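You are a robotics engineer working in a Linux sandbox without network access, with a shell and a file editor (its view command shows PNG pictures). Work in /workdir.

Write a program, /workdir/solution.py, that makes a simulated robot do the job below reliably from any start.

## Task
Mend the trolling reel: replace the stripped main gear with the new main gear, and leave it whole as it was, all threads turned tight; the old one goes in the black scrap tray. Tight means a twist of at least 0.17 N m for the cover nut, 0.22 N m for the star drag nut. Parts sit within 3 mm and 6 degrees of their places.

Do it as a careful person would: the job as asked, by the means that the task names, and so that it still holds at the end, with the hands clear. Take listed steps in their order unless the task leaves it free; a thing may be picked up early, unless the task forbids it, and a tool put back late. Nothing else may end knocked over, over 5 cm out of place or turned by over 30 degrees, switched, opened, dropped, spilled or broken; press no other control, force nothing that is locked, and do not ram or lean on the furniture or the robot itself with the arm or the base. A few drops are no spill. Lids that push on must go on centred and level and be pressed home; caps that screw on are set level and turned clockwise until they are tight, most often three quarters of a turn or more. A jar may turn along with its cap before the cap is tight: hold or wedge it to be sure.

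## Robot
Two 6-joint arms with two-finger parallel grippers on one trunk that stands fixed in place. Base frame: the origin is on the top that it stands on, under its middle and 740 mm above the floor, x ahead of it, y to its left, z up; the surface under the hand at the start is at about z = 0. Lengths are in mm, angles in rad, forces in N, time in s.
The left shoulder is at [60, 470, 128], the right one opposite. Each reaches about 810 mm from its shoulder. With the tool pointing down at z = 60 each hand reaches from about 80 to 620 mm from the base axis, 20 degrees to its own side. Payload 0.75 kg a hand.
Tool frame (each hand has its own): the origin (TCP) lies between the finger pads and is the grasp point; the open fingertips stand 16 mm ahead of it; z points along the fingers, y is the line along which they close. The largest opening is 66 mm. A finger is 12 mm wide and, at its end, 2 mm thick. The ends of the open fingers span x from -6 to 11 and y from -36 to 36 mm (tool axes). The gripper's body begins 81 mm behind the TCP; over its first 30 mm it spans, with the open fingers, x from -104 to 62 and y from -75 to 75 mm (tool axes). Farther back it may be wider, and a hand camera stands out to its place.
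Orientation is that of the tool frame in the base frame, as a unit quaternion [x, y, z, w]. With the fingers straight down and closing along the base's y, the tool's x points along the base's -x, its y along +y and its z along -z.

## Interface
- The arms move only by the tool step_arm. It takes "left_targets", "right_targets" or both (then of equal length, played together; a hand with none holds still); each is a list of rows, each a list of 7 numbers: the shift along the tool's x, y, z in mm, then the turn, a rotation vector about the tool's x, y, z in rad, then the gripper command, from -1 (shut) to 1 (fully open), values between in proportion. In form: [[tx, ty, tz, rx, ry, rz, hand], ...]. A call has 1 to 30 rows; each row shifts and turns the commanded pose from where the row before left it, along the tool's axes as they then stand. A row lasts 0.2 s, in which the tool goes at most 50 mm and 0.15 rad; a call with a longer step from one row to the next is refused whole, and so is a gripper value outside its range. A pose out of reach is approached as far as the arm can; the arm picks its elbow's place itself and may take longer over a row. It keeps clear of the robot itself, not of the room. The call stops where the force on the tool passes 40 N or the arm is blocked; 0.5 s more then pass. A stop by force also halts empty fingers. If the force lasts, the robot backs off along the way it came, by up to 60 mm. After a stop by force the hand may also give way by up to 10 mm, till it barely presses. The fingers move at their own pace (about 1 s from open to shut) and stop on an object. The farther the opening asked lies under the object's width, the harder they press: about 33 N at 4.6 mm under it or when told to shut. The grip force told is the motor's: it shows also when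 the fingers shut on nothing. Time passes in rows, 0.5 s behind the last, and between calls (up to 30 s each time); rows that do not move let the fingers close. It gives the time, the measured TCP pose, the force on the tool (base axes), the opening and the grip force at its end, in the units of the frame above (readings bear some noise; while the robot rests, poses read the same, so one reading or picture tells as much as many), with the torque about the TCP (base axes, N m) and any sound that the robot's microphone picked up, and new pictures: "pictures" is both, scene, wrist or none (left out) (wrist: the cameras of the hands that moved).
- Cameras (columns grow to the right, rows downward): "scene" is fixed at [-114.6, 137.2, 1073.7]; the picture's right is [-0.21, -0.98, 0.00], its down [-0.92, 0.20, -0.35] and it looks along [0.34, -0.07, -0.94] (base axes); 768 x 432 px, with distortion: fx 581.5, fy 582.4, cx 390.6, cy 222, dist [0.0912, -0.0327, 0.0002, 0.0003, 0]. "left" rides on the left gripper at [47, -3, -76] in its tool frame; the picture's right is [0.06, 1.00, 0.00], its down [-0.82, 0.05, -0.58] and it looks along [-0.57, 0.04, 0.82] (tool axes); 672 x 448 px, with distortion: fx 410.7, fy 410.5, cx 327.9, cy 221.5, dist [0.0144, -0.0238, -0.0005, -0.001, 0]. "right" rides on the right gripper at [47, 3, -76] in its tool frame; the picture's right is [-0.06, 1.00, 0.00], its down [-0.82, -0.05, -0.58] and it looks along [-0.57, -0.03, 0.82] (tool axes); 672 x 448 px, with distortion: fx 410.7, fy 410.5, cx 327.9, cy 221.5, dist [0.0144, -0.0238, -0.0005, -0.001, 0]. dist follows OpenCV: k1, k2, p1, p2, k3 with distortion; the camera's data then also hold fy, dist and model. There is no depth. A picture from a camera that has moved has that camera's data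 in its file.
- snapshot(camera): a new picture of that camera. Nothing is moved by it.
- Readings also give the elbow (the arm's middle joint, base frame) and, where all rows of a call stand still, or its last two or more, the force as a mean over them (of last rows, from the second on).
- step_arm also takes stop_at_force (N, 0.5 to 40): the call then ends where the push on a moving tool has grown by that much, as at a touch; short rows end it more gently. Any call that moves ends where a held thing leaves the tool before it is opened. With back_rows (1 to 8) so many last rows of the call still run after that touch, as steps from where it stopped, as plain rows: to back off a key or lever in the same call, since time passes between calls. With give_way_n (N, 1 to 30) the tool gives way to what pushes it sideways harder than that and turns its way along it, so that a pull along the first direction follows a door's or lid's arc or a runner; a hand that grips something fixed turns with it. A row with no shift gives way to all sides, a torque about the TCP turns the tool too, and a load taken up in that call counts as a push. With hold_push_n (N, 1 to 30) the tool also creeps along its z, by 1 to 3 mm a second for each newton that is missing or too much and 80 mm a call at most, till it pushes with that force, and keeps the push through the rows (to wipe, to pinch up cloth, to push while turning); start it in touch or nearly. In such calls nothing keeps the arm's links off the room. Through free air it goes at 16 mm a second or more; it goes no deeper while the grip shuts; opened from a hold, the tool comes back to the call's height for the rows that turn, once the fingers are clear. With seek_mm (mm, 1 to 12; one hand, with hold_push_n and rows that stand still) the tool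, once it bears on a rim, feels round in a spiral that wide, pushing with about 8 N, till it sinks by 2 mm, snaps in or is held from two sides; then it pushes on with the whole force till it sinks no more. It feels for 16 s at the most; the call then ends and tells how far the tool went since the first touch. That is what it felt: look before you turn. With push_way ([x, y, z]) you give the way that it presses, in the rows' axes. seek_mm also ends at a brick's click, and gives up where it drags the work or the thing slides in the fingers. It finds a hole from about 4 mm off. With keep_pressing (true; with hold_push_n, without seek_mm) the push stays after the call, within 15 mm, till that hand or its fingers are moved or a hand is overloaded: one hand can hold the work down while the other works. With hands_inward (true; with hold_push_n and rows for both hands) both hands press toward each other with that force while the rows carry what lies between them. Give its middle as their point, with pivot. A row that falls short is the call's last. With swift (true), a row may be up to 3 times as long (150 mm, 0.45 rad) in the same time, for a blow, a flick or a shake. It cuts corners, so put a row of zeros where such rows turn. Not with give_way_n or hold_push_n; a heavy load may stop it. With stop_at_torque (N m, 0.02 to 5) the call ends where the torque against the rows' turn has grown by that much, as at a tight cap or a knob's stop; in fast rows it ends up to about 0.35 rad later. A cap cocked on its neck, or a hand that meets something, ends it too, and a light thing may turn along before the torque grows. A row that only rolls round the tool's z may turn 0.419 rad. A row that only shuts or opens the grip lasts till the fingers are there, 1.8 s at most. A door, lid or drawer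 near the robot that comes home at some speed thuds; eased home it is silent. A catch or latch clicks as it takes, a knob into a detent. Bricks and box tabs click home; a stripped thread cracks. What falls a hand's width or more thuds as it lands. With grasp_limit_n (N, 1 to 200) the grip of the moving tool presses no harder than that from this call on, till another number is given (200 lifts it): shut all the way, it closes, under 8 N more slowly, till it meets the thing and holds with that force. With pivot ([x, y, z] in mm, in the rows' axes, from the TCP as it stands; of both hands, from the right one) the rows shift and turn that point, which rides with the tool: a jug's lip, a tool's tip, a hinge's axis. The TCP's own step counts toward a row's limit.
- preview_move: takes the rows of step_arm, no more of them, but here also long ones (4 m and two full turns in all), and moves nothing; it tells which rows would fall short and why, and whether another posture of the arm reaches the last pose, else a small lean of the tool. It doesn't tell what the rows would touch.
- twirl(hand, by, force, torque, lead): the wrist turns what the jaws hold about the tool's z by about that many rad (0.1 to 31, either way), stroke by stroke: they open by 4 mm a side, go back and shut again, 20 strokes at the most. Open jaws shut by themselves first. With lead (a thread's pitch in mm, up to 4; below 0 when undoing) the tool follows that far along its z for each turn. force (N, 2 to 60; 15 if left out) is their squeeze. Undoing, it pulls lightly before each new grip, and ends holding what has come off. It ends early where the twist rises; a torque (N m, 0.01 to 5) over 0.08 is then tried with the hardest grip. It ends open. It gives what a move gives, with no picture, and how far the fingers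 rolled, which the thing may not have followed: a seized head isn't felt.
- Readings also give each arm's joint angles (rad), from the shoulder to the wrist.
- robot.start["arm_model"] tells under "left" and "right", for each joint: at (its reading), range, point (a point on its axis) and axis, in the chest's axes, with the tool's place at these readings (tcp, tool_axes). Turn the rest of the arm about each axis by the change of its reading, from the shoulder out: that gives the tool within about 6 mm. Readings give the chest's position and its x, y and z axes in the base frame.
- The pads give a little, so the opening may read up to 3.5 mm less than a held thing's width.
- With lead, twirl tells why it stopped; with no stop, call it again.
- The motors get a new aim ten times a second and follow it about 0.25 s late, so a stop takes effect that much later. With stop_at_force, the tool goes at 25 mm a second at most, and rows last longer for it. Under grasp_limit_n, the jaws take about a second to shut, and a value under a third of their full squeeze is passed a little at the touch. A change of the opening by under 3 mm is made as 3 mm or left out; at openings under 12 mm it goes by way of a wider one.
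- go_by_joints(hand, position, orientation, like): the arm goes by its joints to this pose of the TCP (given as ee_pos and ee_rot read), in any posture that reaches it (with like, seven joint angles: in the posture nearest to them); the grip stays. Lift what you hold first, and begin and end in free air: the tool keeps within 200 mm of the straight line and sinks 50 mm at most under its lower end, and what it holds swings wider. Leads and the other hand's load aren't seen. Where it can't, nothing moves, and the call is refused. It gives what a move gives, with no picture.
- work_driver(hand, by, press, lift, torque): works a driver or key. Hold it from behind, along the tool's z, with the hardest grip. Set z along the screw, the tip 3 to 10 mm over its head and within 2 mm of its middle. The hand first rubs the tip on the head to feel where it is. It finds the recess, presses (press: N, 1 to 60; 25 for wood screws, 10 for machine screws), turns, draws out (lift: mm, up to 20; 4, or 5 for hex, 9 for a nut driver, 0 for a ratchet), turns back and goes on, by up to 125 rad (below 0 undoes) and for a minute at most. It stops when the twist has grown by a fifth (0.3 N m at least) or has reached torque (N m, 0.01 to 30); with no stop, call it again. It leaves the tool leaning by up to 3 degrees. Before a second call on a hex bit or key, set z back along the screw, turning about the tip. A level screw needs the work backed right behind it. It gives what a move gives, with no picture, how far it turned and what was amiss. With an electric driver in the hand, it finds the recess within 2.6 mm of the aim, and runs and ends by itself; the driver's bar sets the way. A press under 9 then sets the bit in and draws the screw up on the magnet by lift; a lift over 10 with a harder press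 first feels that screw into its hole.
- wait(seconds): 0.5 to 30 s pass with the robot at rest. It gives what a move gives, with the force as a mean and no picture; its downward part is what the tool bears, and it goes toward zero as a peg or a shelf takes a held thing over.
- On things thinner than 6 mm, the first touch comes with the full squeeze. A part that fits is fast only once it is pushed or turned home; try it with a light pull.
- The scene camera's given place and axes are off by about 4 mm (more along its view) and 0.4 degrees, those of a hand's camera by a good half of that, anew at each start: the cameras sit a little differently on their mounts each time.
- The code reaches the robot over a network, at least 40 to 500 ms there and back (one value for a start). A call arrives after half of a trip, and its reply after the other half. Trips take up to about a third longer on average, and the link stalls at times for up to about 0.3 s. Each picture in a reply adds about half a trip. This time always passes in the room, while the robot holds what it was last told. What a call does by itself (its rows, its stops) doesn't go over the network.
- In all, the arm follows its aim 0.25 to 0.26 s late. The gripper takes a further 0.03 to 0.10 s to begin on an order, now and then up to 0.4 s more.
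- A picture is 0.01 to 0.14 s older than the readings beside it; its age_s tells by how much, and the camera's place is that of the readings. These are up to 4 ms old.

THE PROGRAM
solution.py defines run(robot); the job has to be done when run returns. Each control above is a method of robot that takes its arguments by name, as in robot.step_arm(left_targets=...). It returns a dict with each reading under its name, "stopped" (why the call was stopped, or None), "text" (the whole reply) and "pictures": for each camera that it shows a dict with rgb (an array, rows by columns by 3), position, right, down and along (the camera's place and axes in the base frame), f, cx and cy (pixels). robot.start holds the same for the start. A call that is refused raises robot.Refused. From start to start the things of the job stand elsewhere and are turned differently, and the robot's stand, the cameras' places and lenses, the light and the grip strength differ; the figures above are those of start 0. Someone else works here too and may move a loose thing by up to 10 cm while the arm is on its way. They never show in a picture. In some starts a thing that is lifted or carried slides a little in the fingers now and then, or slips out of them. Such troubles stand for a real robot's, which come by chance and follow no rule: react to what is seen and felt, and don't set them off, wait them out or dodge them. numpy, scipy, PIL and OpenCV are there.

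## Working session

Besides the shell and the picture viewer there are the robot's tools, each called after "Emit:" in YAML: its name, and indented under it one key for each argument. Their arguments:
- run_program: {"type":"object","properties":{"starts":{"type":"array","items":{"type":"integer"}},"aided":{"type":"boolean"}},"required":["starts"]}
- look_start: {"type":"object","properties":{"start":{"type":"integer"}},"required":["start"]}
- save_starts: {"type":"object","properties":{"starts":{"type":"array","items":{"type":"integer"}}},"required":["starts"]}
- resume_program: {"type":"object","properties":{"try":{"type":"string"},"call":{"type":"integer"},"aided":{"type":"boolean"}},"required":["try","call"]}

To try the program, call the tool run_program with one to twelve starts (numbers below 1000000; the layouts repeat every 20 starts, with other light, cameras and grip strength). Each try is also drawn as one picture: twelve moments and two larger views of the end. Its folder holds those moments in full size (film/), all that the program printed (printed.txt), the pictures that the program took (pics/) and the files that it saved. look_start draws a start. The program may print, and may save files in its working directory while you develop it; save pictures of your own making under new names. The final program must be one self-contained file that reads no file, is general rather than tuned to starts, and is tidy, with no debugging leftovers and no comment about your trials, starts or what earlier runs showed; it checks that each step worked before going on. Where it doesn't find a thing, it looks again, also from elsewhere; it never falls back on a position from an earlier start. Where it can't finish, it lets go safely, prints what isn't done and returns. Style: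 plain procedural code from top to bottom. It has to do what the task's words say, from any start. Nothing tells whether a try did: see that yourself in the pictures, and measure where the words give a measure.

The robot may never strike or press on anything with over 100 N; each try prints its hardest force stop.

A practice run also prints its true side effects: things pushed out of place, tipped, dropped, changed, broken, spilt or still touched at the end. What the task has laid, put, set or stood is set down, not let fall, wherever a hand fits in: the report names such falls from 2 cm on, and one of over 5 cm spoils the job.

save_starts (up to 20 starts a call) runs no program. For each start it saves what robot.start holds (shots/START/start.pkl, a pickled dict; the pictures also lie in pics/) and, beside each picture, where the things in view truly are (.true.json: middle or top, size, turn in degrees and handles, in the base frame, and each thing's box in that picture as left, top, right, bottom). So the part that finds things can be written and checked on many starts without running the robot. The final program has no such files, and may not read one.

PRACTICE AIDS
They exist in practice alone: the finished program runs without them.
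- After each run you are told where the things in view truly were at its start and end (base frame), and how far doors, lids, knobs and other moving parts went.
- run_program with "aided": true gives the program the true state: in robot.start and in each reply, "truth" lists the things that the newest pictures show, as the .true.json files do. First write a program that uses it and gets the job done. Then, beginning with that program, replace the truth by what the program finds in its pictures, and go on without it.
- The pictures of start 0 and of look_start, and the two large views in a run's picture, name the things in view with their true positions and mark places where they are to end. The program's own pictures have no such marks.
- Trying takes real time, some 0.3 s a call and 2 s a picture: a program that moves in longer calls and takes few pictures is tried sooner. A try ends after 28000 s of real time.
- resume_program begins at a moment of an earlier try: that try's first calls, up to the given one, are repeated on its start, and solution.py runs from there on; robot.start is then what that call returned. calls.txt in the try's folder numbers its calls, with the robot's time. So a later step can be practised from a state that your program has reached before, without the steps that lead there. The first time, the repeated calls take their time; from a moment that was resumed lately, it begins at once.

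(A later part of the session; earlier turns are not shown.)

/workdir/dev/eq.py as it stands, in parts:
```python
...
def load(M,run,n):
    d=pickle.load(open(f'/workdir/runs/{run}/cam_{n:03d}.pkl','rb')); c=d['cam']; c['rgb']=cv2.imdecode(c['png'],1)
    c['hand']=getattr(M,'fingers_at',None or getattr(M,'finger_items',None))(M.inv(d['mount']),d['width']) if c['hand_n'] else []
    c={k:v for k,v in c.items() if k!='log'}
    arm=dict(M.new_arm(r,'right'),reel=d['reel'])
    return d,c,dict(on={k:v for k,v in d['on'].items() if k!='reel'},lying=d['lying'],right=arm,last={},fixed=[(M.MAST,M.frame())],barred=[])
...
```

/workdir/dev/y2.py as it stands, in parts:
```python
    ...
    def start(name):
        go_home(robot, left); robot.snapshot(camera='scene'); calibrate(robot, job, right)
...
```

```bash
cd /workdir/dev; cat work.py harness.py sab.py rb.sh b.sh lg.sh ev.sh
```

```text
from find import *


# ---------------------------------------------------------------- picking up and setting down

def shut_on(robot, arm, name, P, G, width):
    """Closes the grip G on the part that is at P, where it is that wide. Gives its pose in the tool's frame."""
    set_grip(robot, arm, 0)
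    state('grip ' + name, arm)  #D
    if not -4 < arm['width'] - width < (11 if name == 'star' else 4):
        raise Trouble('the fingers have missed the ' + TITLES[name])
    hold = inv(true_pose(arm)) @ P
    hold[1, 3] -= apply(hold @ G, (PAD, 0, TIP - 4.5))[1]  # the fingers have centred it
    arm['span'] = min(width, arm['width'])
    anchor(robot, arm)
    return hold


def open_up(robot, arm):
    anchor(robot, arm)
    arm['held'] = None
    set_grip(robot, arm, max(arm['grip'], arm['opening']))


def pick_up(robot, job, arm, name):
    """Picks up a part that lies about. Tells whether it is held from straight above."""
    lying = job['lying']
    for _ in range(3):
        grip = choose_grip(job, arm, name)
        if grip is None:
            job['last'][name] = lying.pop(name)[:3, 3]
            raise Trouble('the hand has no room to take the ' + TITLES[name])
        lying[name], G = grip['P'], grip['G']
        dbg('GRIP', arm['side'], name, grip['straight'], 'lean', np.degrees(np.arcsin(-(grip['P'] @ G)[2, 0])).round(), grip['opening'])  #D
        arm['grip'] = arm['opening'] = grip['opening']
        travel(robot, job, arm, backed(lying[name] @ G, 55))
        if see_lying(robot, job, arm, name, 30) < 9:
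            break
    move(robot, arm, backed(lying[name] @ G, 22), 1.5, 15)
    if see_lying(robot, job, arm, name, 6) > 30:
        raise Trouble('the %s lies otherwise than it seemed' % TITLES[name])
    move(robot, arm, lying[name] @ G, 0.9, 6)
    arm['hold'], arm['held'] = shut_on(robot, arm, name, lying[name], G, grip['width']), name
    del lying[name]
    rise(robot, arm, 4, 2)
    move(robot, arm, backed(wanted(arm), 20 if grip['straight'] else 50), pace=6)
    return grip['straight']


def set_down(robot, job, arm, T, spot):
    """Lowers the held part onto spot with the hand turned like T, feeling for the table, and lets go of it there."""
    name, height = arm['held'], 36
    travel(robot, job, arm, raised(T, 40))
    see_held(robot, arm)
    move(robot, arm, raised(placing(arm, T, spot), height), 3)
    while height > -14 and not step_down(robot, arm, 7 if height > 13 else 2.5):
        height = bounds(SHAPES[name], true_pose(arm) @ arm['hold'])[0][2] - spot[2]
    dbg('set', name, round(height, 1))  #D
    if not -14 < height < 13:
        job['barred'].append(([lathe([(15, 0), (15, 30)], seen=False)], frame(spot)))
        raise Trouble('the %s does not come to rest on the table' % TITLES[name])
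    job['lying'][name] = settled(name, true_pose(arm) @ arm['hold'])
    open_up(robot, arm)
    move(robot, arm, backed(wanted(arm), 45), pace=10)
    see_lying(robot, job, arm, name, 15)


def lay_aside(robot, job, arm):
    """Sets the held part down on a free place. The left hand takes it to where the right one reaches."""
    if arm is job['left']:
        spot = np.array([apply(arm['reel'], (-30, 0, 0))[0] + 130, 0, 0])
    elif best_rest(arm['held'], arm['hold'])[0] == UPRIGHT:
        spot = PARTS[arm['held']]['spot']
    else:
        spot = TURNING_SPOT
    set_down(robot, job, arm, *choose_place(job, arm, spot, 240, 7))


# ---------------------------------------------------------------- taking parts off the reel

STAR_PLAY = 41.0  # the opening at which the fingers drive the star without squeezing it


def reach_for(robot, job, arm, name, turn=0.0):
    """Brings the open fingers round a part that is on the reel."""
    def goal():
        seated(job, name)
        return arm['reel'] @ job['on'][name] @ grasp(name, turn)

    arm['grip'] = OPEN
    travel(robot, job, arm, raised(goal(), max(22, 226 - goal()[2, 3])))
    check_on_shaft(robot, job, arm, name)
    arm['grip'] = arm['opening'] = PARTS[name]['opening']
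    move(robot, arm, raised(goal(), 16), 1.5, 20)
    see_reel(robot, job, arm, name)
    move(robot, arm, goal(), 1.0, 5)
    state('at ' + name, arm)  #D


def engage(robot, job, arm, name, firm=True):
    """Closes on a part that is on the reel; on the star with some play, unless it must be held firmly.
    Gives its pose in the tool's frame."""
    P = arm['reel'] @ job['on'][name]
    if firm or name != 'star':
        return shut_on(robot, arm, name, P, grasp(name), PARTS[name]['width'])
    set_grip(robot, arm, STAR_PLAY)
    return inv(wanted(arm)) @ P


def draw_off(robot, job, arm, name, hold):
    """Lifts a gripped part off its shaft."""
    arm['held'], arm['hold'] = name, hold
    del job['on'][name]
    rise(robot, arm, 14, 3)
    state('drawn', arm)  #D
    rise_to(robot, arm, over_reel(job, arm), 8)
    see_held(robot, arm)


def pull_off(robot, job, arm, name):
    reach_for(robot, job, arm, name)
    draw_off(robot, job, arm, name, engage(robot, job, arm, name))


def wrist_for(job, arm, name, turn):
    """The wrist's angle with the hand round a part on the reel, turned that far against it."""
    P = arm['reel'] @ job['on'].get(name, frame())
    return wrap(bearing(arm, P[:3, 3]) - heading_of(P @ grasp(name, turn)))


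def stroke_of(job, arm, name, way):
    """The hand's turn against a nut at which a stroke begins, and the stroke's length. way: 1 to do up, -1 to undo."""
    if name == 'nut':
        return way * 0.9 - yaw_of(job['on'].get(name, frame())), 1.8
    notch, wrist = PARTS[name]['period'], way * wrist_for(job, arm, name, 0)
    back = np.floor((2.7 + wrist) / notch) * notch
    return way * back, 2.7 - wrist + back


def regrip(robot, job, arm, name, by, way, sight):
    """Lets go of a nut that has turned clockwise by that much and goes back for the next stroke, with a look at the
    nut if sight. Gives that stroke's length."""
    seat = PARTS[name]['seat']
    P = job['on'][name] = job['on'][name] @ frame((0, 0, -PITCH * by / TURN), -by if name == 'star' else 0)
    P[2, 3] = np.clip(P[2, 3], seat[2, 3], seat[2, 3] + THREAD)
    turn, stroke = stroke_of(job, arm, name, way)
    set_grip(robot, arm, PARTS[name]['opening'])
    roll(robot, arm, wrist_for(job, arm, name, turn) - arm['goal'][5])
    if sight:
        check_on_shaft(robot, job, arm, name)
    move(robot, arm, arm['reel'] @ job['on'][name] @ grasp(name, turn), 1.3)
    return stroke


def unscrew(robot, job, arm, name):
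    """Turns a nut off its thread, pulling lightly over the last turn, and lifts it off once it comes free."""
    turn, stroke = stroke_of(job, arm, name, -1)
    reach_for(robot, job, arm, name, turn)
    to_go = (PARTS[name]['seat'][2, 3] + THREAD - job['on'][name][2, 3]) / PITCH * TURN
    for n in range(45):
        pull = to_go < 1
        hold = engage(robot, job, arm, name, pull)
        z, wrist = arm['read'][2, 3], arm['q'][5]
        if pull:
            screw(robot, arm, hold, -1.6, 3, stop_at_torque=0.9, hold_push_n=2, push_way=[0, 0, -1])
            anchor(robot, arm)
        else:
            screw(robot, arm, hold, -stroke, stop_at_torque=0.9)
        by = arm['q'][5] - wrist
        to_go += by
        state('roll %.2f' % (to_go / TURN), arm)  #D
        if pull and arm['read'][2, 3] > z + 4 - PITCH * by / TURN:
            draw_off(robot, job, arm, name, hold)
            return
        if to_go < -3 * TURN:
            break
        stroke = regrip(robot, job, arm, name, by, -1, name == 'star' or n % 3 == 2)
    raise Trouble('the %s does not come off' % TITLES[name])


def fetch(robot, job, name):
    """Gets a part into the right hand, held from straight above, wherever and however it is."""
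    right = job['right']
    for _ in range(6):
        if name not in job['on'] and name not in job['lying']:
            locate(robot, job, name)
        if name in job['on']:
            take_turn(robot, job, right)
            (unscrew if PARTS[name]['tight'] else pull_off)(robot, job, right, name)
            return
        nearer = arm_for(job, job['lying'][name][:3, 3])
        arm = next((hand for hand in (nearer, other_arm(job, nearer)) if choose_grip(job, hand, name)), nearer)
        take_turn(robot, job, arm)
        if pick_up(robot, job, arm, name) and arm is right:
            return
        lay_aside(robot, job, arm)
    raise Trouble('the %s can not be stood up' % TITLES[name])


# ---------------------------------------------------------------- putting parts on the reel

def seek(robot, arm):
    """Lets the held part feel round on what it has caught on."""
    anchor(robot, arm)
    play(robot, arm, [arm['aim']] * 3, hold_push_n=4, seek_mm=3)
    state('SEEK', arm)  #D
    anchor(robot, arm)


def slide_on(robot, job, arm, turn, stop):
    """Threads the held part on its shaft and lowers it until it rests, at about the height stop."""
    def goal(z):
        return arm['reel'] @ frame((*PARTS[name]['seat'][:2, 3], z), turn) @ inv(arm['hold'])

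    def height():
        return (inv(arm['reel']) @ true_pose(arm) @ arm['hold'])[2, 3]

    name = arm['held']
    tip = shaft_top(name) - (38 if name == 'cover' else 0)  # the part's height when its hole meets the shaft
    travel(robot, job, arm, raised(goal(0), over_reel(job, arm) + 8 - goal(0)[2, 3]))
    for _ in range(3):
        move(robot, arm, goal(tip + 14), 1.5, 10)
        see_held(robot, arm)
        if name not in ('new', 'cover') and not see_reel(robot, job, arm, moved=1.0):  # these two hide the reel
            raise Trouble('the reel is not where it was')
        move(robot, arm, goal(tip + 3), 0.6, 3)
        state('over tip', arm)  #D
        for _ in range(4):
            while not step_down(robot, arm, 2 if height() > tip - 3 else 7 if height() > stop + 12 else 2.5):
                if height() < stop - 9:
                    raise Trouble('the %s has passed its shaft' % TITLES[name])
            if height() > stop + 2.5:
                see_held(robot, arm)
            dbg('rests', name, round(height() - stop, 1))  #D
            if height() < stop + 2.5:
                return
            seek(robot, arm)
        if height() < tip - 4:
            return
        rise(robot, arm, 10, 4)
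    raise Trouble('the %s does not go on' % TITLES[name])


def leave(robot, job, arm, name):
    """Opens the fingers, draws back and checks that the part sits in its place."""
    open_up(robot, arm)
    rise(robot, arm, 20, 6)
    rise_to(robot, arm, 226, 15)
    set_grip(robot, arm, OPEN)
    check_on_shaft(robot, job, arm, name)
    if not seated(job, name):
        raise Trouble('the %s is not down in its place' % TITLES[name])
    if name == 'crank' and abs(wrap(yaw_of(job['on'][name]), np.pi)) > 0.06:
        raise Trouble('the crank sits askew')


def press_home(robot, arm):
    for _ in range(12):
        if arm['snapped'] or not follow(robot, arm, [raised(wanted(arm), -2)]):
            break
        state('press', arm)  #D


def put_on(robot, job, arm, name):
    """Slides a part onto its shaft. The cap is pressed on until it snaps."""
    seat, arm['snapped'] = PARTS[name]['seat'], False
    slide_on(robot, job, arm, 0, seat[2, 3] + (1 if name == 'cap' else 0))
    if name == 'cap':
        press_home(robot, arm)
    job['on'][name] = seat
    leave(robot, job, arm, name)
    if name == 'cap' and not arm['snapped']:
        raise Trouble('the crank cap has not snapped home')


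def tighten(robot, arm, hold, aim, running):
    """Turns on in small steps until the twist beyond the running one reaches aim, or the pads slip.
    Gives the twist reached."""
    twists = []
    for _ in range(12):
        screw(robot, arm, hold, 0.05)
        state('tight', arm)  #D
        twists.append(arm['torque'][2] - running)
        if sum(t > aim for t in twists) == 2:
            break
    return sorted(twists)[-2]


def screw_on(robot, job, arm, name):
    """Sets a nut on its thread, runs it down until the twist rises, and tightens it."""
    def starting():
        return job['on'][name][2, 3] > seat[2, 3] + THREAD - 1

    seat, (needed, aim) = PARTS[name]['seat'], PARTS[name]['tight']
    turn, stroke = stroke_of(job, arm, name, 1)
    slide_on(robot, job, arm, turn, seat[2, 3] + THREAD)
    job['on'][name] = raised(seat, THREAD) @ frame(yaw=turn if name == 'star' else 0)
    hold, arm['held'] = arm['hold'], None
    anchor(robot, arm)
    turned, running, reached, snug = 0.0, [], [], False
    for n in range(45):
        wrist = arm['q'][5]
        if snug:
            reached.append(tighten(robot, arm, hold, aim, np.median(running or [0.05])))
            snug = reached[-1] > 0.1
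        elif screw(robot, arm, hold, stroke, stop_at_torque=0.15, **(dict(hold_push_n=2) if starting() else {})):
            running.append(arm['torque'][2])
        else:
            snug = True
        if starting():
            anchor(robot, arm)
        by = arm['q'][5] - wrist
        turned += by
        state('roll %.2f %s' % (turned / TURN, np.round(reached, 2)), arm)  #D
        tight = snug and reached and (reached[-1] > 0.85 * aim or sum(t > 0.1 for t in reached) == 3)
        if tight or turned > 12 * TURN:
            break
        stroke = regrip(robot, job, arm, name, by, 1, snug or name == 'star' or n % 3 == 2)
        hold = engage(robot, job, arm, name, snug or starting())
    job['on'][name] = job['on'][name] @ frame(yaw=-by if name == 'star' else 0)
    leave(robot, job, arm, name)
    dbg('TIGHT', name, np.round(reached, 2), round(turned / TURN, 2))  #D
    if max(reached, default=0) < needed or turned < 4 * TURN:
        raise Trouble('the %s is not tight' % TITLES[name])
import pickle, glob, os, time
np.set_printoptions(precision=2, suppress=True, linewidth=200)
DEV = dict(calls=0, shots=0, reply=None, job=None, truths={})
NAMES = dict(cap='crank cap', crank='reel crank', star='star drag nut', sleeve='spacer sleeve', nut='cover nut', cover='side cover', drum='drag drum', old='stripped main gear', new='new main gear', tray='black scrap tray', leaflet='gear change leaflet')
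def skip(job, k): return k < job.get('done', 0)
def dbg(*a):
    with open('log.txt', 'a') as f: print(f"[{DEV['calls']}]", *a, file=f)
def keep(cam, job, arm, tag='', show=(), **more):
    c = {k: v for k, v in cam.items() if k not in ('edge', 'hand', 'rgb') and isinstance(k, str)}
    c['hand_n'] = len(cam['hand']); c['side'] = next((s for s in ('left', 'right') if s in job and len(cam['hand']) and np.allclose(cam['hand'][0][1], fingers_at(inv(job[s]['mount']), job[s]['width'])[0][1])), None)
    if c['side']: arm = dict(job[c['side']], reel=arm['reel'])
    c['png'] = cv2.imencode('.png', cam['rgb'])[1]; c['show'] = list(show)
    pickle.dump(dict(cam=c, reel=arm.get('reel'), on=dict(job.get('on', {}), reel=np.eye(4)), lying=dict(job.get('lying', {})), width=arm['width'], mount=arm['mount'], side=arm['side'], tag=tag, held=arm['held'], hold=arm.get('hold'),
                     truth=DEV['reply'].get('truth'), truths=DEV['truths'], leaflet=job['fixed'][3][1] if len(job['fixed']) > 3 else None, **more), open(f"cam_{DEV['calls']:03d}.pkl", 'wb'))
def truth(name):
    return DEV['truths'].get(name)
def tr(name):
    t = truth(name); return t and (t['centre'], t['yaw'], t['tilt'])
class Counting:
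    def __init__(s, robot): s._r = robot; s.start = robot.start; s.Refused = robot.Refused; s._see(robot.start)
    def _see(s, r):
        DEV['reply'] = r
        for t in r.get('truth') or ():
            if 'centre' in t: DEV['truths'][t['name']] = t
    def __getattr__(s, n):
        def f(**k):
            r = sabotage(s, k) if n == 'step_arm' and SABOTAGE else None
            if r is None: r = getattr(s._r, n)(**k); DEV['calls'] += 1
            s._see(r)
            for l in r['text'].split('\n'):
                if 'heard' in l: dbg('HEARD', l[:200])
            return r
        return f
def checkpoint(job, name):
    pickle.dump((job, DEV['calls'], DEV.get('truths')), open(f"ck_{DEV['calls']:04d}.pkl", 'wb')); dbg('== checkpoint', name, 'call', DEV['calls'], 'cpu', round(time.process_time()))
def resumed(robot):
    if robot.start['clock'] > 0:
        import base64, zlib
        job, DEV['calls'], DEV['truths'] = pickle.loads(zlib.decompress(base64.b64decode(SAVED))); DEV['job'] = job; return job
def state(tag, arm):
    T = true_pose(arm); job = DEV['job']
    if arm['reel'] is not None and np.linalg.norm(T[:2, 3] - arm['reel'][:2, 3]) < 80: T = inv(arm['reel']) @ T
    extra = [l[:300] for l in arm['text'].split('\n') if not l.startswith(('left_', 'right_', 'chest', 'clock', 'truth', 'right joints', 'left joints'))]
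    dbg(tag, 'pad', apply(T, (PAD, 0, TIP)).round(1), 'z', (T[:2, 2] * 57.3).round(1), 'lag', (gap(arm['read'], arm['aim']) * (1, 1, 1, 57, 57, 57)).round(1), 'w', arm['width'], 'F', arm['force'], arm['torque'], 'roll', round(arm['q'][5], 2), *extra)
def shot(robot, job, arm, tag=''):
    cam = look(robot, arm); keep(cam, job, arm, tag); return cam
SABOTAGE = 0
def sabotage(s, k):
    job = DEV['job']
    if not job: return None
    rng = DEV.setdefault('rng', np.random.default_rng(int(abs(s.start['right_ee_pos'][0] * 10 + s.start['left_ee_pos'][2] * 1000 + SALT))))
    side = 'left' if 'left_targets' in k else 'right'
    name, rows = job[side]['held'], k[side + '_targets']
    key = (name, job.get('done', 0))
    if name is None: return None
    plan = DEV.setdefault('plan', {})
    if key not in plan: plan[key] = int(rng.integers(*ROWS)) if rng.random() < SABOTAGE and name in VICTIMS else -1
    if plan[key] < 0 or len(k) > 1: return None
    if plan[key] > len(rows): plan[key] -= len(rows); return None
    n, plan[key] = max(plan[key], 1), -1
    wide = min(1.0, 2 * (job[side]['width'] + 16) / OPEN - 1)
    extra = (rows[n:n + 2] + [[0.0] * 7] * 2)[:2]
    rows = rows[:n][-24:] if n <= 24 else None
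    if rows is None: return None
    r = s._r.step_arm(**{side + '_targets': rows + [list(e[:6]) + [wide] for e in extra] + [[0.0] * 6 + [wide]] * 2}); DEV['calls'] += 1
    dbg('SABOTAGE', name, r[side + '_ee_pos'])
    return dict(r, stopped='the held thing left the tool')
SALT, ROWS, VICTIMS = 0, (6, 40), list(PARTS)
SABOTAGE, VICTIMS = 0.3, ['crank', 'nut', 'old', 'new', 'cap', 'star', 'sleeve', 'drum']
#!/bin/bash
# rb.sh RUN NAME X Y CALL [MORE]
cd /workdir/dev; EXTRA=rs.py ./b.sh $1 $((10#$(ls ../runs/$1/ck_* | tail -1 | sed 's/.*ck_//; s/.pkl//'))); echo "LOST = ('$2', ($3, $4, 20), $5); MORE = ${6:-1}" >> ../solution.py
#!/bin/bash
cd /workdir/dev; ./build.sh geo.py kin.py hand.py parts.py ctl.py see.py plan.py find.py work.py harness.py ${MAIN:-main.py} $EXTRA; [ -n "$1" ] && ./ck.sh $1 $2; python3 -m py_compile ../solution.py
#!/bin/bash
cd /workdir; d=runs/$1; [ -n "$1" -a -d "$d" ] || d=$(ls -d runs/$1* | tail -1)
sed -e "s/stops so far.*//" -e 's/(the readings are from after the stop); //' -e 's/the commanded pose is now the measured one/REBASED/' -e 's/  */ /g' -e 's/\[ /[/g' -e 's/ \]/]/g' $d/log.txt
#!/bin/bash
# ev.sh RUN FROM TO : the events of a run
./lg.sh $1 | awk -F'[][]' -v a=${2:-0} -v b=${3:-99999} '$2>=a && $2<=b' | grep -E "search|LOCATED|TROUBLE|GRIP|SABOT|part |set |fitted|rests" | sed -e 's/; cpu.*//' | cut -c1-${W:-150}
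```

```bash
cd /workdir/dev; ls ../runs | tail -8; W=170 ./ev.sh 043_start139 1270 1500 | head -70
```

```text
041_start134
042_start137
043_start139
043_start140
043_start141
043_start142
043_start143
043_start144
[1272] fitted star 0.77 [0.16 -0.1 -0.7 0.06 0.38 103.6]
[1272] GRIP right crank True lean -0.0 38
[1277] part crank 0.83 [2.17 -1.54 -0.32 0. 0. 0.89] [287.22 -625.56 -3.]
[1280] part crank 0.82 [-0.1 0.14 0.29 0. 0. -0.01] [287.12 -625.42 -2.71]
[1286] SABOTAGE crank [295.0, -619.1, 221.3]
[1286] TROUBLE the crank has slipped from the fingers [289.16 -626.13 222.67]
[1304] search crank 0.03 [525. -588. 12.] 93; 0.02 [552. -589. 10.] 87; 0.02 [550. -596. -0.] 1
[1306] search crank 0.06 [245. -503. -1.] 10; 0.05 [241. -503. 5.] 13; 0.05 [223. -511. 36.] 171
[1308] search crank 0.04 [193. -553. -2.] 8; 0.03 [199. -528. -1.] 6; 0.03 [210. -586. -1.] 8
[1311] search crank 0.10 [130. -553. 36.] 176; 0.06 [139. -541. 36.] 174; 0.04 [136. -528. 14.] 101
[1313] search crank 0.19 [124. 214. 11.] 89; 0.14 [122. 214. 11.] 88; 0.13 [124. 216. 32.] 177
[1315] search crank 0.16 [207. 251. 28.] 123; 0.12 [138. 207. 12.] 92; 0.12 [138. 207. 12.] 92
[1317] search crank 0.12 [154. 208. 5.] 61; 0.11 [121. 229. 23.] 64; 0.11 [121. 229. 23.] 64
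[1319] search crank 0.14 [144. 213. 6.] 66; 0.13 [124. 214. 15.] 102; 0.13 [124. 219. 29.] 107
[1323] search crank 0.10 [110. -20. 133.] 109; 0.08 [62. -7. 17.] 18; 0.08 [58. -6. 0.] 8
[1325] search crank 0.16 [115. -200. 34.] 86; 0.11 [114. -193. 19.] 85; 0.11 [95. -216. 34.] 174
[1327] search crank 0.13 [93. -186. 2.] 10; 0.12 [93. -186. 2.] 10; 0.11 [100. -186. 12.] 88
[1329] search crank 0.15 [91. -187. -1.] 9; 0.15 [109. -185. 16.] 105; 0.13 [90. -188. 9.] 14
[1331] search crank 0.16 [112. -187. 13.] 94; 0.15 [91. -193. 38.] 171; 0.15 [113. -184. 3.] 93
[1336] search crank 0.11 [219. 253. 14.] 99; 0.11 [218. 247. 5.] 103; 0.05 [202. -22. 56.] 176
[1339] search crank 0.03 [281. -564. 36.] 172; 0.03 [284. -552. 36.] 172; 0.03 [266. -585. 36.] 172
[1342] search crank 0.10 [517. 363. 35.] 136; 0.09 [516. 363. 36.] 136; 0.09 [314. 635. -3.] 13
[1345] search crank 0.21 [167. -164. 13.] 97; 0.18 [162. -114. 11.] 95; 0.17 [165. -115. 11.] 92
[1348] search crank 0.32 [147. -119. 21.] 106; 0.32 [148. -123. 31.] 109; 0.26 [165. -118. 19.] 99
[1353] search crank 0.19 [177. -116. 17.] 101; 0.16 [177. -115. 14.] 95; 0.15 [156. -160. 15.] 99
[1358] search crank 0.30 [160. -119. 19.] 101; 0.25 [159. -119. 23.] 109; 0.20 [160. -165. 10.] 72
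[1361] search crank 0.26 [148. -161. 10.] 89; 0.21 [148. -161. 9.] 87; 0.18 [114. -238. 34.] 145
[1363] search crank 0.16 [111. -227. 14.] 96; 0.12 [99. -218. 26.] 9; 0.09 [106. -195. 35.] 178
[1365] search crank 0.21 [92. -195. 31.] 76; 0.20 [109. -186. 14.] 103; 0.20 [109. -186. 14.] 103
[1367] search crank 0.16 [110. -198. 36.] 93; 0.15 [115. -181. -1.] 99; 0.14 [113. -186. 11.] 97
[1371] search crank 0.31 [148. -124. 32.] 110; 0.26 [165. -118. 18.] 100; 0.24 [147. -118. 18.] 103
[1376] search crank 0.25 [158. -117. 16.] 101; 0.23 [175. -168. 19.] 86; 0.22 [175. -110. 4.] 111
[1380] search crank 0.30 [161. -119. 19.] 100; 0.26 [159. -121. 28.] 109; 0.21 [178. -167. 16.] 74
[1385] search crank 0.10 [215. 247. 16.] 96; 0.10 [218. 245. 13.] 98; 0.06 [169. 336. 36.] 151
[1388] search crank 0.16 [256. -268. 41.] 95; 0.16 [256. -274. 47.] 98; 0.12 [234. -265. 63.] 174
[1390] search crank 0.09 [198. -303. 10.] 84; 0.08 [245. -251. 57.] 179; 0.07 [246. -240. 9.] 170
[1392] search crank 0.18 [233. -239. 48.] 110; 0.11 [242. -236. 17.] 101; 0.11 [240. -247. 26.] 106
[1394] search crank 0.14 [243. -238. 22.] 102; 0.13 [245. -233. 17.] 103; 0.12 [244. -233. 17.] 100
[1398] search crank 0.07 [163. 634. -1.] 11; 0.07 [471. 662. 12.] 93; 0.07 [471. 664. 19.] 115
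[1401] search crank 0.17 [158. -161. 19.] 110; 0.14 [174. -143. 18.] 5; 0.14 [157. -159. 25.] 105
[1403] search crank 0.15 [160. -293. 9.] 84; 0.15 [180. -293. 9.] 85; 0.12 [172. -302. 15.] 96
[1405] search crank 0.15 [176. -312. 33.] 82; 0.14 [140. -304. 10.] 85; 0.13 [131. -308. 22.] 81
[1407] search crank 0.09 [195. -303. 11.] 89; 0.09 [156. -302. 13.] 93; 0.08 [156. -304. 10.] 91
[1409] search crank 0.12 [157. -299. 30.] 97; 0.12 [137. -307. 20.] 85; 0.12 [149. -306. 15.] 79
[1411] search crank 0.14 [140. -304. 11.] 86; 0.14 [131. -309. 25.] 81; 0.13 [176. -304. 13.] 85
[1413] search crank 0.13 [188. -289. -8.] 92; 0.11 [180. -293. 10.] 90; 0.10 [171. -304. 12.] 89
[1415] search crank 0.18 [165. -309. 37.] 71; 0.13 [172. -304. 13.] 87; 0.10 [137. -305. 15.] 89
[1420] search crank 0.11 [217. 259. 36.] 170; 0.11 [204. -3. 140.] 91; 0.11 [204. -1. 141.] 91
[1423] search crank 0.05 [195. -551. -1.] 4; 0.04 [195. -539. -2.] 7; 0.04 [196. -538. -1.] 5
[1426] search crank 0.16 [222. 246. 11.] 103; 0.16 [222. 248. 13.] 103; 0.13 [225. 252. 13.] 97
[1428] search crank 0.09 [217. 253. 18.] 111; 0.08 [213. 235. 10.] 110; 0.08 [203. 236. 4.] 71
[1430] search crank 0.21 [142. 217. 33.] 127; 0.13 [220. 251. 14.] 96; 0.11 [221. 251. 9.] 97
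[1432] search crank 0.14 [217. 253. 21.] 107; 0.11 [216. 252. 22.] 109; 0.10 [213. 259. 5.] 72
[1432] LOCATED crank [146.91 -119.17 20.71] [-0.01 -0.96 -0.28] truth ([-58.0, -1306.0, -729.0], -125.0, 93)
[1434] GRIP right crank False lean -6.0 36
[1437] part crank 0.52 [-0.19 -1.43 -13.33 -18.7 0.67 -0.07] [146.72 -120.6 7.37]
[1437] TROUBLE the crank is not where it was [194.72 -154.18 77.33]
[1456] search crank 0.22 [158. -118. 22.] 108; 0.22 [160. -117. 17.] 97; 0.17 [58. -7. -0.] 3
[1459] search crank 0.28 [147. -155. 9.] 74; 0.28 [147. -155. 9.] 74; 0.22 [164. -117. 17.] 96
[1464] search crank 0.25 [158. -116. 15.] 99; 0.22 [172. -111. 4.] 97; 0.21 [171. -112. 10.] 102
[1469] search crank 0.33 [160. -167. 16.] 80; 0.26 [160. -118. 19.] 100; 0.23 [160. -119. 24.] 111
[1470] search crank 0.07 [67. 39. 32.] 92; 0.06 [87. 18. 57.] 170; 0.05 [95. -33. 141.] 92
[1471] search crank 0.06 [95. -39. 145.] 84; 0.06 [96. -35. 142.] 83; 0.05 [96. -36. 141.] 90
[1472] search crank 0.07 [67. 39. 32.] 92; 0.05 [67. 41. 36.] 100; 0.04 [97. -31. 140.] 85
[1475] search crank 0.19 [167. -116. 14.] 95; 0.17 [165. -163. 11.] 89; 0.17 [164. -159. 14.] 94
[1478] search crank 0.15 [116. -198. 40.] 79; 0.13 [94. -187. 2.] 10; 0.11 [116. -196. 36.] 84
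[1480] search crank 0.13 [110. -185. 14.] 105; 0.13 [91. -188. 7.] 18; 0.12 [111. -187. 14.] 114
[1482] search crank 0.15 [115. -186. 5.] 124; 0.15 [115. -186. 5.] 124; 0.14 [111. -188. 12.] 94
[1483] search crank 0.22 [75. -13. 11.] 93; 0.19 [159. -163. 11.] 91; 0.18 [76. -13. 11.] 93
[1485] search crank 0.13 [97. -184. 12.] 100; 0.13 [94. -186. 3.] 9; 0.11 [112. -188. 13.] 93
```

```bash
cd /workdir/dev; ./lg.sh 043_start140 | grep -n -B8 "out of reach" | cut -c1-200 | head -60
```

```text
843-[1270] surprise 1.4
844-[1270] fitted star 0.69 [0.32 -0.13 5.97 -0.47 -0.51 -151.08]
845-[1271] settle 0 [0.67 0.03 -1.73 -0.11 -0.03 -0.08]
846-[1274] roll 2.42 [] pad [-0.6 0.8 173.6] z [-0.7 0.5] lag [-2.6 -0.7 10.2 1.3 -0.5 -0.2] w 41.0 F [2.5 7. 1.6] [0.05 0.03 0.03] roll 2.69
847-[1277] see star 0 0.59 [0.12 0.68 -0.35 0.94 0.14 1.36]
848-[1277] see star 24 0.62 [0.11 0.66 -0.35 0.92 0.13 1.32]
849-[1277] surprise 18.1
850-[1277] fitted star 0.72 [0.44 -0.62 5.45 0.24 -0.54 -62.42]
851:[1277] TROUBLE a place is out of reach [235.81 -42.47 188.31]
--
875-[1322] see star 0 0.78 [0.16 -0.14 0.08 0.21 0.07 -0.05]
876-[1322] surprise 1.4
877-[1322] fitted star 0.8 [0.29 -0.46 7.99 -0.57 0.55 97.85]
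878-[1324] settle 1 [0.31 -0.52 1.62 -0.29 -0.2 0.04]
879-[1325] grip star pad [-0.4 0.3 170.6] z [-0.3 0.4] lag [-1.6 1. 12.2 1.1 -0.3 0.3] w 37.3 F [2.1 3. 0.1] [-0.06 0.05 -0.03] roll 2.55
880-[1328] roll -0.44 pad [1.9 -2. 196.4] z [-0.2 -0.5] lag [-0.4 0. 12.4 1.5 -0.6 -0.1] w 37.0 F [-2.2 -2.7 -2.6] [0.2 -0.07 0.01] roll 0.94
881-[1329] drawn pad [2.1 -2.2 213.2] z [-0.3 -0.4] lag [-0.5 1. 7.2 1.1 -0.4 -0.2] w 37.0 F [-3.5 -8.8 -4.7] [0.16 -0.13 -0.03] roll 0.94
882-[1330] held star 0.76 [0.17 -0.44 -0.37 -0.01 1.11 0.2] 0.79 [-0.16 -0.4 -0.57 -0.03 3.38 0.18]
883:[1330] TROUBLE a place is out of reach [241.85 -44.34 230.21]
```

```bash
cd /workdir/dev; ./lg.sh 043_start140 | sed -n 815,925p | cut -c1-210 | grep -v -E "surprise|^\[[0-9]+\] see "; python3 - <<'E'
import pickle,glob
import numpy as np
s=pickle.load(open(glob.glob('/workdir/shots/0/start.pkl')[0],'rb'))
print(s['arm_model']['right']['range'])
E
```

```text
[1228] settle 0 [-0.09 0.02 -0.15 -0.11 0.18 0.1]
[1229] grip star pad [272.1 -456.5 2.6] z [0.1 0.1] lag [1.4 0.3 0.4 0. -0.3 -0.2] w 37.8 F [-1.3 0.6 2.9] [0.05 -0.22 0.] roll 0.05
[1237] settle 2 [0.64 -0.13 -1.66 -0.07 0. -0.02]
[1238] held star 0.76 [-0.25 -0.25 -0.1 0.02 0.15 -0.03] 0.76 [-0.28 -0.25 -0.18 0.03 0.51 -0.06]
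[1242] settle 2 [-0.18 0.08 0.33 0.25 -0.28 0.21]
[1242] over tip pad [0.4 -0.3 197.] z [0.1 -0.6] lag [-2.1 -0. 13.4 1.8 -0.7 0.2] w 37.8 F [1.9 4.2 0.4] [-0.03 0.04 -0.02] roll -2.03
[1243] lower pad [-0.1 -1. 195.7] z [0.1 -0.7] lag [-0.1 -0. 7.7 1.3 -0.3 -0.2] w 37.8 F [2. 4.9 1.7] [-0.22 0.07 0.01] roll -2.03
[1244] lower pad [0.1 -1.1 191.8] z [0.1 -0.8] lag [0.8 -0.2 9.6 1.3 -0.4 -0.3] w 37.8 F [2.3 6.8 3.9] [-0.21 -0.05 0.02] roll -2.03
[1245] lower pad [0.2 -0.5 189.9] z [-0. -0.7] lag [0.4 -0.4 9.5 1.2 -0.5 -0.1] w 37.8 F [3. 6.1 1.9] [-0.21 0. 0.02] roll -2.03
[1246] lower pad [0.3 -0.6 181.6] z [0. -0.9] lag [0.4 -0.1 10.7 1.3 -0.6 0.1] w 37.8 F [3.6 7.3 2.] [-0.21 0.04 0.05] roll -2.03
[1247] lower pad [0.4 -0.7 176.6] z [0.1 -0.9] lag [0.6 -0.6 12.6 1.8 -0.8 -0.1] w 37.8 F [3.1 8.7 2.4] [-0.17 0.09 0.] roll -2.03
[1248] lower pad [0.7 -1.1 174.2] z [0.2 -1.] lag [0.8 -0.2 12.5 1.9 -0.8 -0.1] w 37.8 F [3.8 8.7 1.6] [-0.16 0.1 0.] roll -2.03
[1249] lower pad [0.6 -0.8 171.9] z [0.1 -0.9] lag [0.6 -0.3 12.3 1.8 -0.8 -0.1] w 37.8 F [3.8 9.3 2.8] [-0.16 0.11 0.01] roll -2.03
[1250] lower pad [0.2 -0.4 170.6] z [-0. -0.7] lag [0.6 -0.7 11.1 1.6 -0.7 -0.1] w 37.8 F [4.4 8.6 1.7] [-0.16 0.11 0.02] roll -2.03
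[1251] lower pad [0.4 -0.2 168.8] z [-0.1 -0.7] lag [0.3 -0.6 10.4 1.5 -0.7 -0.] w 37.8 F [2.9 8.3 5.2] [-0.25 0.26 0.] roll -2.03
[1252] lower pad [0.5 -0.2 168.9] z [-0.3 -0.4] lag [0.3 -0.4 7.8 1.1 -0.6 0.1] w 37.8 F [3.6 9.3 8.5] [-0.78 0.43 0.] roll -2.03
[1252] rests star 0.6
[1256] roll 0.75 [] pad [-0.7 -0.6 168.] z [0.2 -0.] lag [-0.6 0.9 9.8 1.3 -0.4 -0.1] w 36.7 F [2.7 4. 1.5] [-0.3 0.02 0.04] roll 2.72
[1259] fitted star 0.72 [0.35 0.02 7.4 0.8 -0.18 146.8]
[1262] settle 2 [0.27 -0. 0.35 0.51 -0.19 -0.14]
[1263] grip star pad [-0. 0.5 169.4] z [0.2 -0.2] lag [0.2 -0.6 18.2 2.2 -0.8 0.1] w 35.9 F [1.1 5. -7.5] [-0.13 0.01 -0.01] roll -2.52
[1267] roll 1.59 [] pad [-0.6 0.2 169.3] z [-0.1 1.1] lag [-0.5 0.5 14.5 1.9 -0.6 0.2] w 35.4 F [0.7 0.9 -5.2] [0.04 -0.16 0.03] roll 2.72
[1270] fitted star 0.69 [0.32 -0.13 5.97 -0.47 -0.51 -151.08]
[1271] settle 0 [0.67 0.03 -1.73 -0.11 -0.03 -0.08]
[1274] roll 2.42 [] pad [-0.6 0.8 173.6] z [-0.7 0.5] lag [-2.6 -0.7 10.2 1.3 -0.5 -0.2] w 41.0 F [2.5 7. 1.6] [0.05 0.03 0.03] roll 2.69
[1277] fitted star 0.72 [0.44 -0.62 5.45 0.24 -0.54 -62.42]
[1277] TROUBLE a place is out of reach [235.81 -42.47 188.31]
[1292] tray 0.87 [-10.16 -19.28 1.17 0. 0. -4.43] [187.91 -303.73 -2.61] ([185.0, -302.0, 15.0], -92.0, 0)
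[1295] fitted star 0.8 [0.19 -0.48 4.93 -0.41 0.24 -60.69]
[1298] settle 2 [0.35 -0.34 1.51 0.21 -0.22 -0.12]
[1299] fitted star 0.8 [0.11 -0.43 5.18 -0.54 0.04 -60.65]
[1300] settle 0 [0.03 -0.94 -0.58 0.11 -0.17 -0.17]
[1300] at star pad [-0.8 0.4 166.8] z [-0. -0.2] lag [0.9 -0.8 12.1 1.8 -1.1 -0.2] w 65.9 F [3.3 9.3 2.3] [-0.19 0.03 0.02] roll 2.17
[1303] roll 1.48 pad [-0.9 0.5 166.6] z [-0.4 0.4] lag [2.3 -1.3 13.5 1.5 -0.6 0.1] w 41.0 F [1. 4.4 -1.3] [0.15 -0.09 -0.06] roll -2.7
[1306] fitted star 0.79 [0.01 -0.15 6.36 0.13 -0.56 -141.44]
[1308] settle 1 [0.28 0.06 1.03 -0.04 0.18 0.36]
[1311] roll 0.65 pad [-0.8 0.9 166.3] z [0.3 0.3] lag [1. -2.7 14.1 1.4 -0.5 0.1] w 41.3 F [5.3 12.5 2.7] [-0.17 0.05 -0.04] roll -2.67
[1314] fitted star 0.79 [0.1 -0.2 7.28 -0.13 0.64 156.48]
[1316] settle 1 [-0.13 -0.06 0.08 -0.03 0.17 -0.18]
[1319] roll -0.19 pad [0.5 0.2 167.9] z [0.3 -0.] lag [0.9 -1. 15.9 1.8 -0.8 0.2] w 41.0 F [4. 10. 2.1] [-0.17 0.03 0.02] roll -2.68
[1322] fitted star 0.8 [0.29 -0.46 7.99 -0.57 0.55 97.85]
[1324] settle 1 [0.31 -0.52 1.62 -0.29 -0.2 0.04]
[1325] grip star pad [-0.4 0.3 170.6] z [-0.3 0.4] lag [-1.6 1. 12.2 1.1 -0.3 0.3] w 37.3 F [2.1 3. 0.1] [-0.06 0.05 -0.03] roll 2.55
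[1328] roll -0.44 pad [1.9 -2. 196.4] z [-0.2 -0.5] lag [-0.4 0. 12.4 1.5 -0.6 -0.1] w 37.0 F [-2.2 -2.7 -2.6] [0.2 -0.07 0.01] roll 0.94
[1329] drawn pad [2.1 -2.2 213.2] z [-0.3 -0.4] lag [-0.5 1. 7.2 1.1 -0.4 -0.2] w 37.0 F [-3.5 -8.8 -4.7] [0.16 -0.13 -0.03] roll 0.94
[1330] held star 0.76 [0.17 -0.44 -0.37 -0.01 1.11 0.2] 0.79 [-0.16 -0.4 -0.57 -0.03 3.38 0.18]
[1330] TROUBLE a place is out of reach [241.85 -44.34 230.21]
[1339] held star 0.78 [-0.06 -0.07 -0.01 -0.03 0.81 -0.03] 0.79 [-0.31 -0.07 -0.09 -0.03 2.29 0.03]
[1340] settle 0 [1.37 0.54 0.17 0.07 -0.22 -0.05]
[1341] lower pad [267.8 -465.7 32.9] z [0.9 0.] lag [1.5 1. 0. -0. -0.1 -0.3] w 37.0 F [-0.2 0.9 3.5] [-0.05 0.19 0.02] roll 0.0
[1342] lower pad [268.7 -465.3 25.] z [0.8 0.2] lag [0.5 1.2 0.9 -0.2 -0.2 -0.1] w 37.0 F [0.8 0.7 3.4] [-0.03 0.21 0.03] roll 0.0
[1343] lower pad [268.5 -465.4 18.3] z [0.8 -0.2] lag [0.8 0.8 0.7 0.1 -0.2 -0.1] w 37.0 F [0.9 1.1 2.4] [-0.02 0.21 0.06] roll 0.02
[1344] lower pad [268.7 -465.3 12.] z [0.9 -0.2] lag [0.6 1.3 -0. 0.2 -0.1 -0.2] w 37.0 F [0.5 -0.8 2.7] [-0.06 0.17 0.06] roll 0.02
[1345] lower pad [268.2 -465. 9.7] z [0.8 -0.2] lag [1.1 1.1 -0.2 0.2 -0.2 -0.3] w 37.0 F [0.8 -0.4 2.5] [-0.05 0.21 0.04] roll 0.02
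[1346] lower pad [268.7 -464.9 6.9] z [0.6 -0.2] lag [0.5 -0.1 0.1 0.2 -0.4 -0.3] w 37.0 F [0. 0. 3.2] [-0.01 0.22 0.01] roll 0.02
[1347] lower pad [268.8 -465.1 4.2] z [0.8 -0.1] lag [0.5 0.1 0.2 0.2 -0.2 -0.2] w 37.0 F [-0.1 -1. 6.2] [-0.07 0.25 -0.02] roll 0.01
[1348] lower pad [270.4 -465.1 4.1] z [1.1 -0.1] lag [-1. 0.1 -2.1 0.1 0.1 -0.3] w 37.0 F [-5.3 0.2 18.7] [-0.16 0.22 0.02] roll 0.01
[1348] set star -0.1
[1352] part star 0.81 [-0.01 -0.91 -0.06 0. -0. 0.29] [270.17 -466.49 -0.16]
[1352] chamfer 0.01 1.0
[1363] tray 0.87 [0.15 -0.37 0.61 0. 0. 0.36] [188.07 -304.1 -2.] ([185.0, -302.0, 15.0], -92.0, 0)
[1363] GRIP right star True lean -0.0 66.0
[1366] part star 0.8 [0.13 -0.19 -0.54 0. 0. 0.01] [270.3 -466.68 -0.7]
[1366] chamfer 0.01 1.0
[1367] settle 0 [0.77 -0.68 0.37 -0.04 -0.27 0.02]
[1368] part star 0.8 [-0.06 0.34 0.35 0. 0. 0.04] [270.24 -466.34 -0.35]
[1368] chamfer 0.01 1.0
[1369] settle 0 [0.68 0.18 -0.98 0.02 0.06 -0.11]
[1370] grip star pad [268.6 -465.8 2.2] z [-0.1 0.1] lag [1.7 -0.7 0.5 -0.1 -0.3 -0.2] w 38.1 F [0.9 -0.6 5.3] [0.02 0.08 0.04] roll -0.0
[1378] settle 2 [-0.47 0.26 0.83 0.64 -0.23 0.03]
[1379] held star 0.75 [1.07 -0.23 0.18 0.03 0.54 -0.38] 0.75 [0.73 -0.23 0.15 0.04 2.19 -0.3]
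[1385] settle 4 [-0.41 0.02 0.04 0.23 -0.03 0.09]
[1385] over tip pad [0.7 0.4 197.7] z [0. -0.6] lag [-0.9 0.2 14.1 2.1 -0.7 -0.1] w 38.1 F [1.3 3.2 -0.8] [-0.14 0.12 0.06] roll -2.03
[1386] lower pad [0.6 0.7 194.9] z [-0.1 -0.6] lag [-1.8 -1.1 11.7 1.4 -0.5 0.] w 38.1 F [3.2 8.5 2.7] [-0.19 0.12 0.] roll -2.03
[1387] lower pad [0.9 0.3 191.4] z [0.1 -0.7] lag [-1.6 -0.6 13.2 1.7 -0.4 -0.] w 38.1 F [4.4 8.7 2.7] [-0.19 0.1 0.02] roll -2.03
[1388] lower pad [1.1 0.3 182.8] z [0.2 -0.9] lag [-1.7 -0.4 14.8 1.8 -0.6 0.] w 38.1 F [4.8 10.1 1.8] [-0.19 0.08 0.] roll -2.03
[1389] lower pad [0.7 0.2 179.7] z [0.1 -0.8] lag [-1.6 -1.1 14.6 2.1 -0.7 -0.] w 37.8 F [4.5 9.4 1.6] [-0.19 0.02 0.] roll -2.03
[1390] lower pad [1.1 -0.3 176.6] z [0.2 -0.9] lag [-1.3 -0.4 15.2 2.2 -0.7 -0.1] w 37.8 F [3.5 10.3 2.6] [-0.24 0.03 0.] roll -2.03
[1391] lower pad [0.9 -0.2 174.9] z [0.1 -0.8] lag [-1.3 -0.5 14.4 2.1 -0.7 0.] w 37.8 F [3.2 9.3 1.6] [-0.25 0.02 0.01] roll -2.02
[1392] lower pad [1.1 -0.2 173.3] z [-0. -0.7] lag [-1.4 -0.3 13.5 2. -0.7 0.] w 37.8 F [4.1 9.7 2.7] [-0.23 0.05 0.01] roll -2.03
[1393] lower pad [0.6 -0. 169.6] z [-0. -0.7] lag [-0.8 0.4 7.2 1.1 -0.4 -0.] w 37.8 F [2.4 4.4 2.] [-0.21 0.04 0.03] roll -2.03
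[1394] lower pad [0.8 -0.4 168.1] z [-0. -0.7] lag [-0.6 0.7 6.2 1.1 -0.4 -0.] w 37.8 F [0.5 1.5 5.4] [-0.11 0.17 0.] roll -2.03
[1395] lower pad [0.7 -0.3 168.1] z [-0.1 -0.7] lag [-0.5 0.8 3.7 1. -0.4 -0.] w 37.8 F [2.5 3.5 9.5] [-0.3 0.23 -0.02] roll -2.03
[1395] rests star -0.6
[1399] roll 0.75 [] pad [-0.8 -0.6 167.3] z [0.2 0.8] lag [-1.2 0.2 12.2 1.7 -0.5 0.] w 37.3 F [1.3 2.9 -1.6] [-0.26 -0.22 -0.01] roll 2.7
[[-3.05433, 3.05433], [-1.81514, 1.22173], [0.0, 0.0], [0.03491, 3.10669], [-3.05433, 3.05433], [-1.8326, 2.19911], [-3.05433, 3.05433]]
```

```bash
cd /workdir/dev; ./lg.sh 043_start139 | grep -B6 "out of reach" | cut -c1-200 | head -50; cat ../runs/043_start139/printed.txt | head -30
```

```text
[1828] search crank 0.19 [189. 325. -4.] 24; 0.14 [188. 328. -1.] 8; 0.13 [227. 258. 13.] 97; cpu 1070
[1830] search crank 0.15 [192. 336. 4.] 97; 0.14 [189. 336. 12.] 97; 0.14 [192. 336. 4.] 97; cpu 1073
[1832] search crank 0.14 [220. 249. 11.] 104; 0.12 [185. 341. 15.] 78; 0.11 [183. 340. 12.] 89; cpu 1076
[1834] search crank 0.14 [216. 257. 25.] 115; 0.14 [216. 257. 24.] 115; 0.14 [204. 332. -0.] 84; cpu 1079
[1834] LOCATED crank [146.78 -155.31 9.05] [0.02 0.96 0.28] truth ([-58.0, -1306.0, -729.0], -125.0, 93)
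[1836] GRIP right crank False lean -14.0 36
[1836] TROUBLE a place is out of reach [298.84 -469.41 299.05]
[1847] see None 0 0.79 [-0.2 0.01 0.23 0.01 -0.2 -0.13]
[1847] surprise 1.3
[1850] tray 0.87 [0.15 -0.14 0.15 0. 0. 0.02] [171.27 -227.6 -3.13] ([170.0, -226.0, 15.0], -90.0, 0)
[1850] GRIP right crank False lean -14.0 36
[1851] TROUBLE a place is out of reach [187.47 -275.03 220.4]
[1864] see None 0 0.8 [0.2 0.06 0.23 0.03 -0.21 0.]
[1864] surprise 1.4
[1867] tray 0.87 [-0.08 0.2 0.12 0. 0. 0.05] [171.19 -227.39 -3.02] ([170.0, -226.0, 15.0], -90.0, 0)
[1867] GRIP right crank False lean -14.0 36
[1868] TROUBLE a place is out of reach [187.37 -274.64 220.67]
[1881] see None 0 0.79 [-0.04 0.14 -0.35 0.02 -0.24 0.01]
[1881] surprise 1.8
[1884] tray 0.87 [0. -0.18 -0.27 0. 0. -0.04] [171.19 -227.57 -3.28] ([170.0, -226.0, 15.0], -90.0, 0)
[1884] GRIP right crank False lean -14.0 36
[1885] TROUBLE a place is out of reach [187.1 -274.22 220.89]
Mishap: the crank cap has slipped from the fingers.
Mishap: the drag drum has slipped from the fingers.
Mishap: the stripped gear has slipped from the fingers.
Mishap: the crank has slipped from the fingers.
Mishap: the crank is not where it was.
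Mishap: the crank is not where it was.
Mishap: a place is out of reach.
Mishap: a place is out of reach.
Mishap: a place is out of reach.
Mishap: a place is out of reach.
Not done: fit the crank; fit the crank cap.
```

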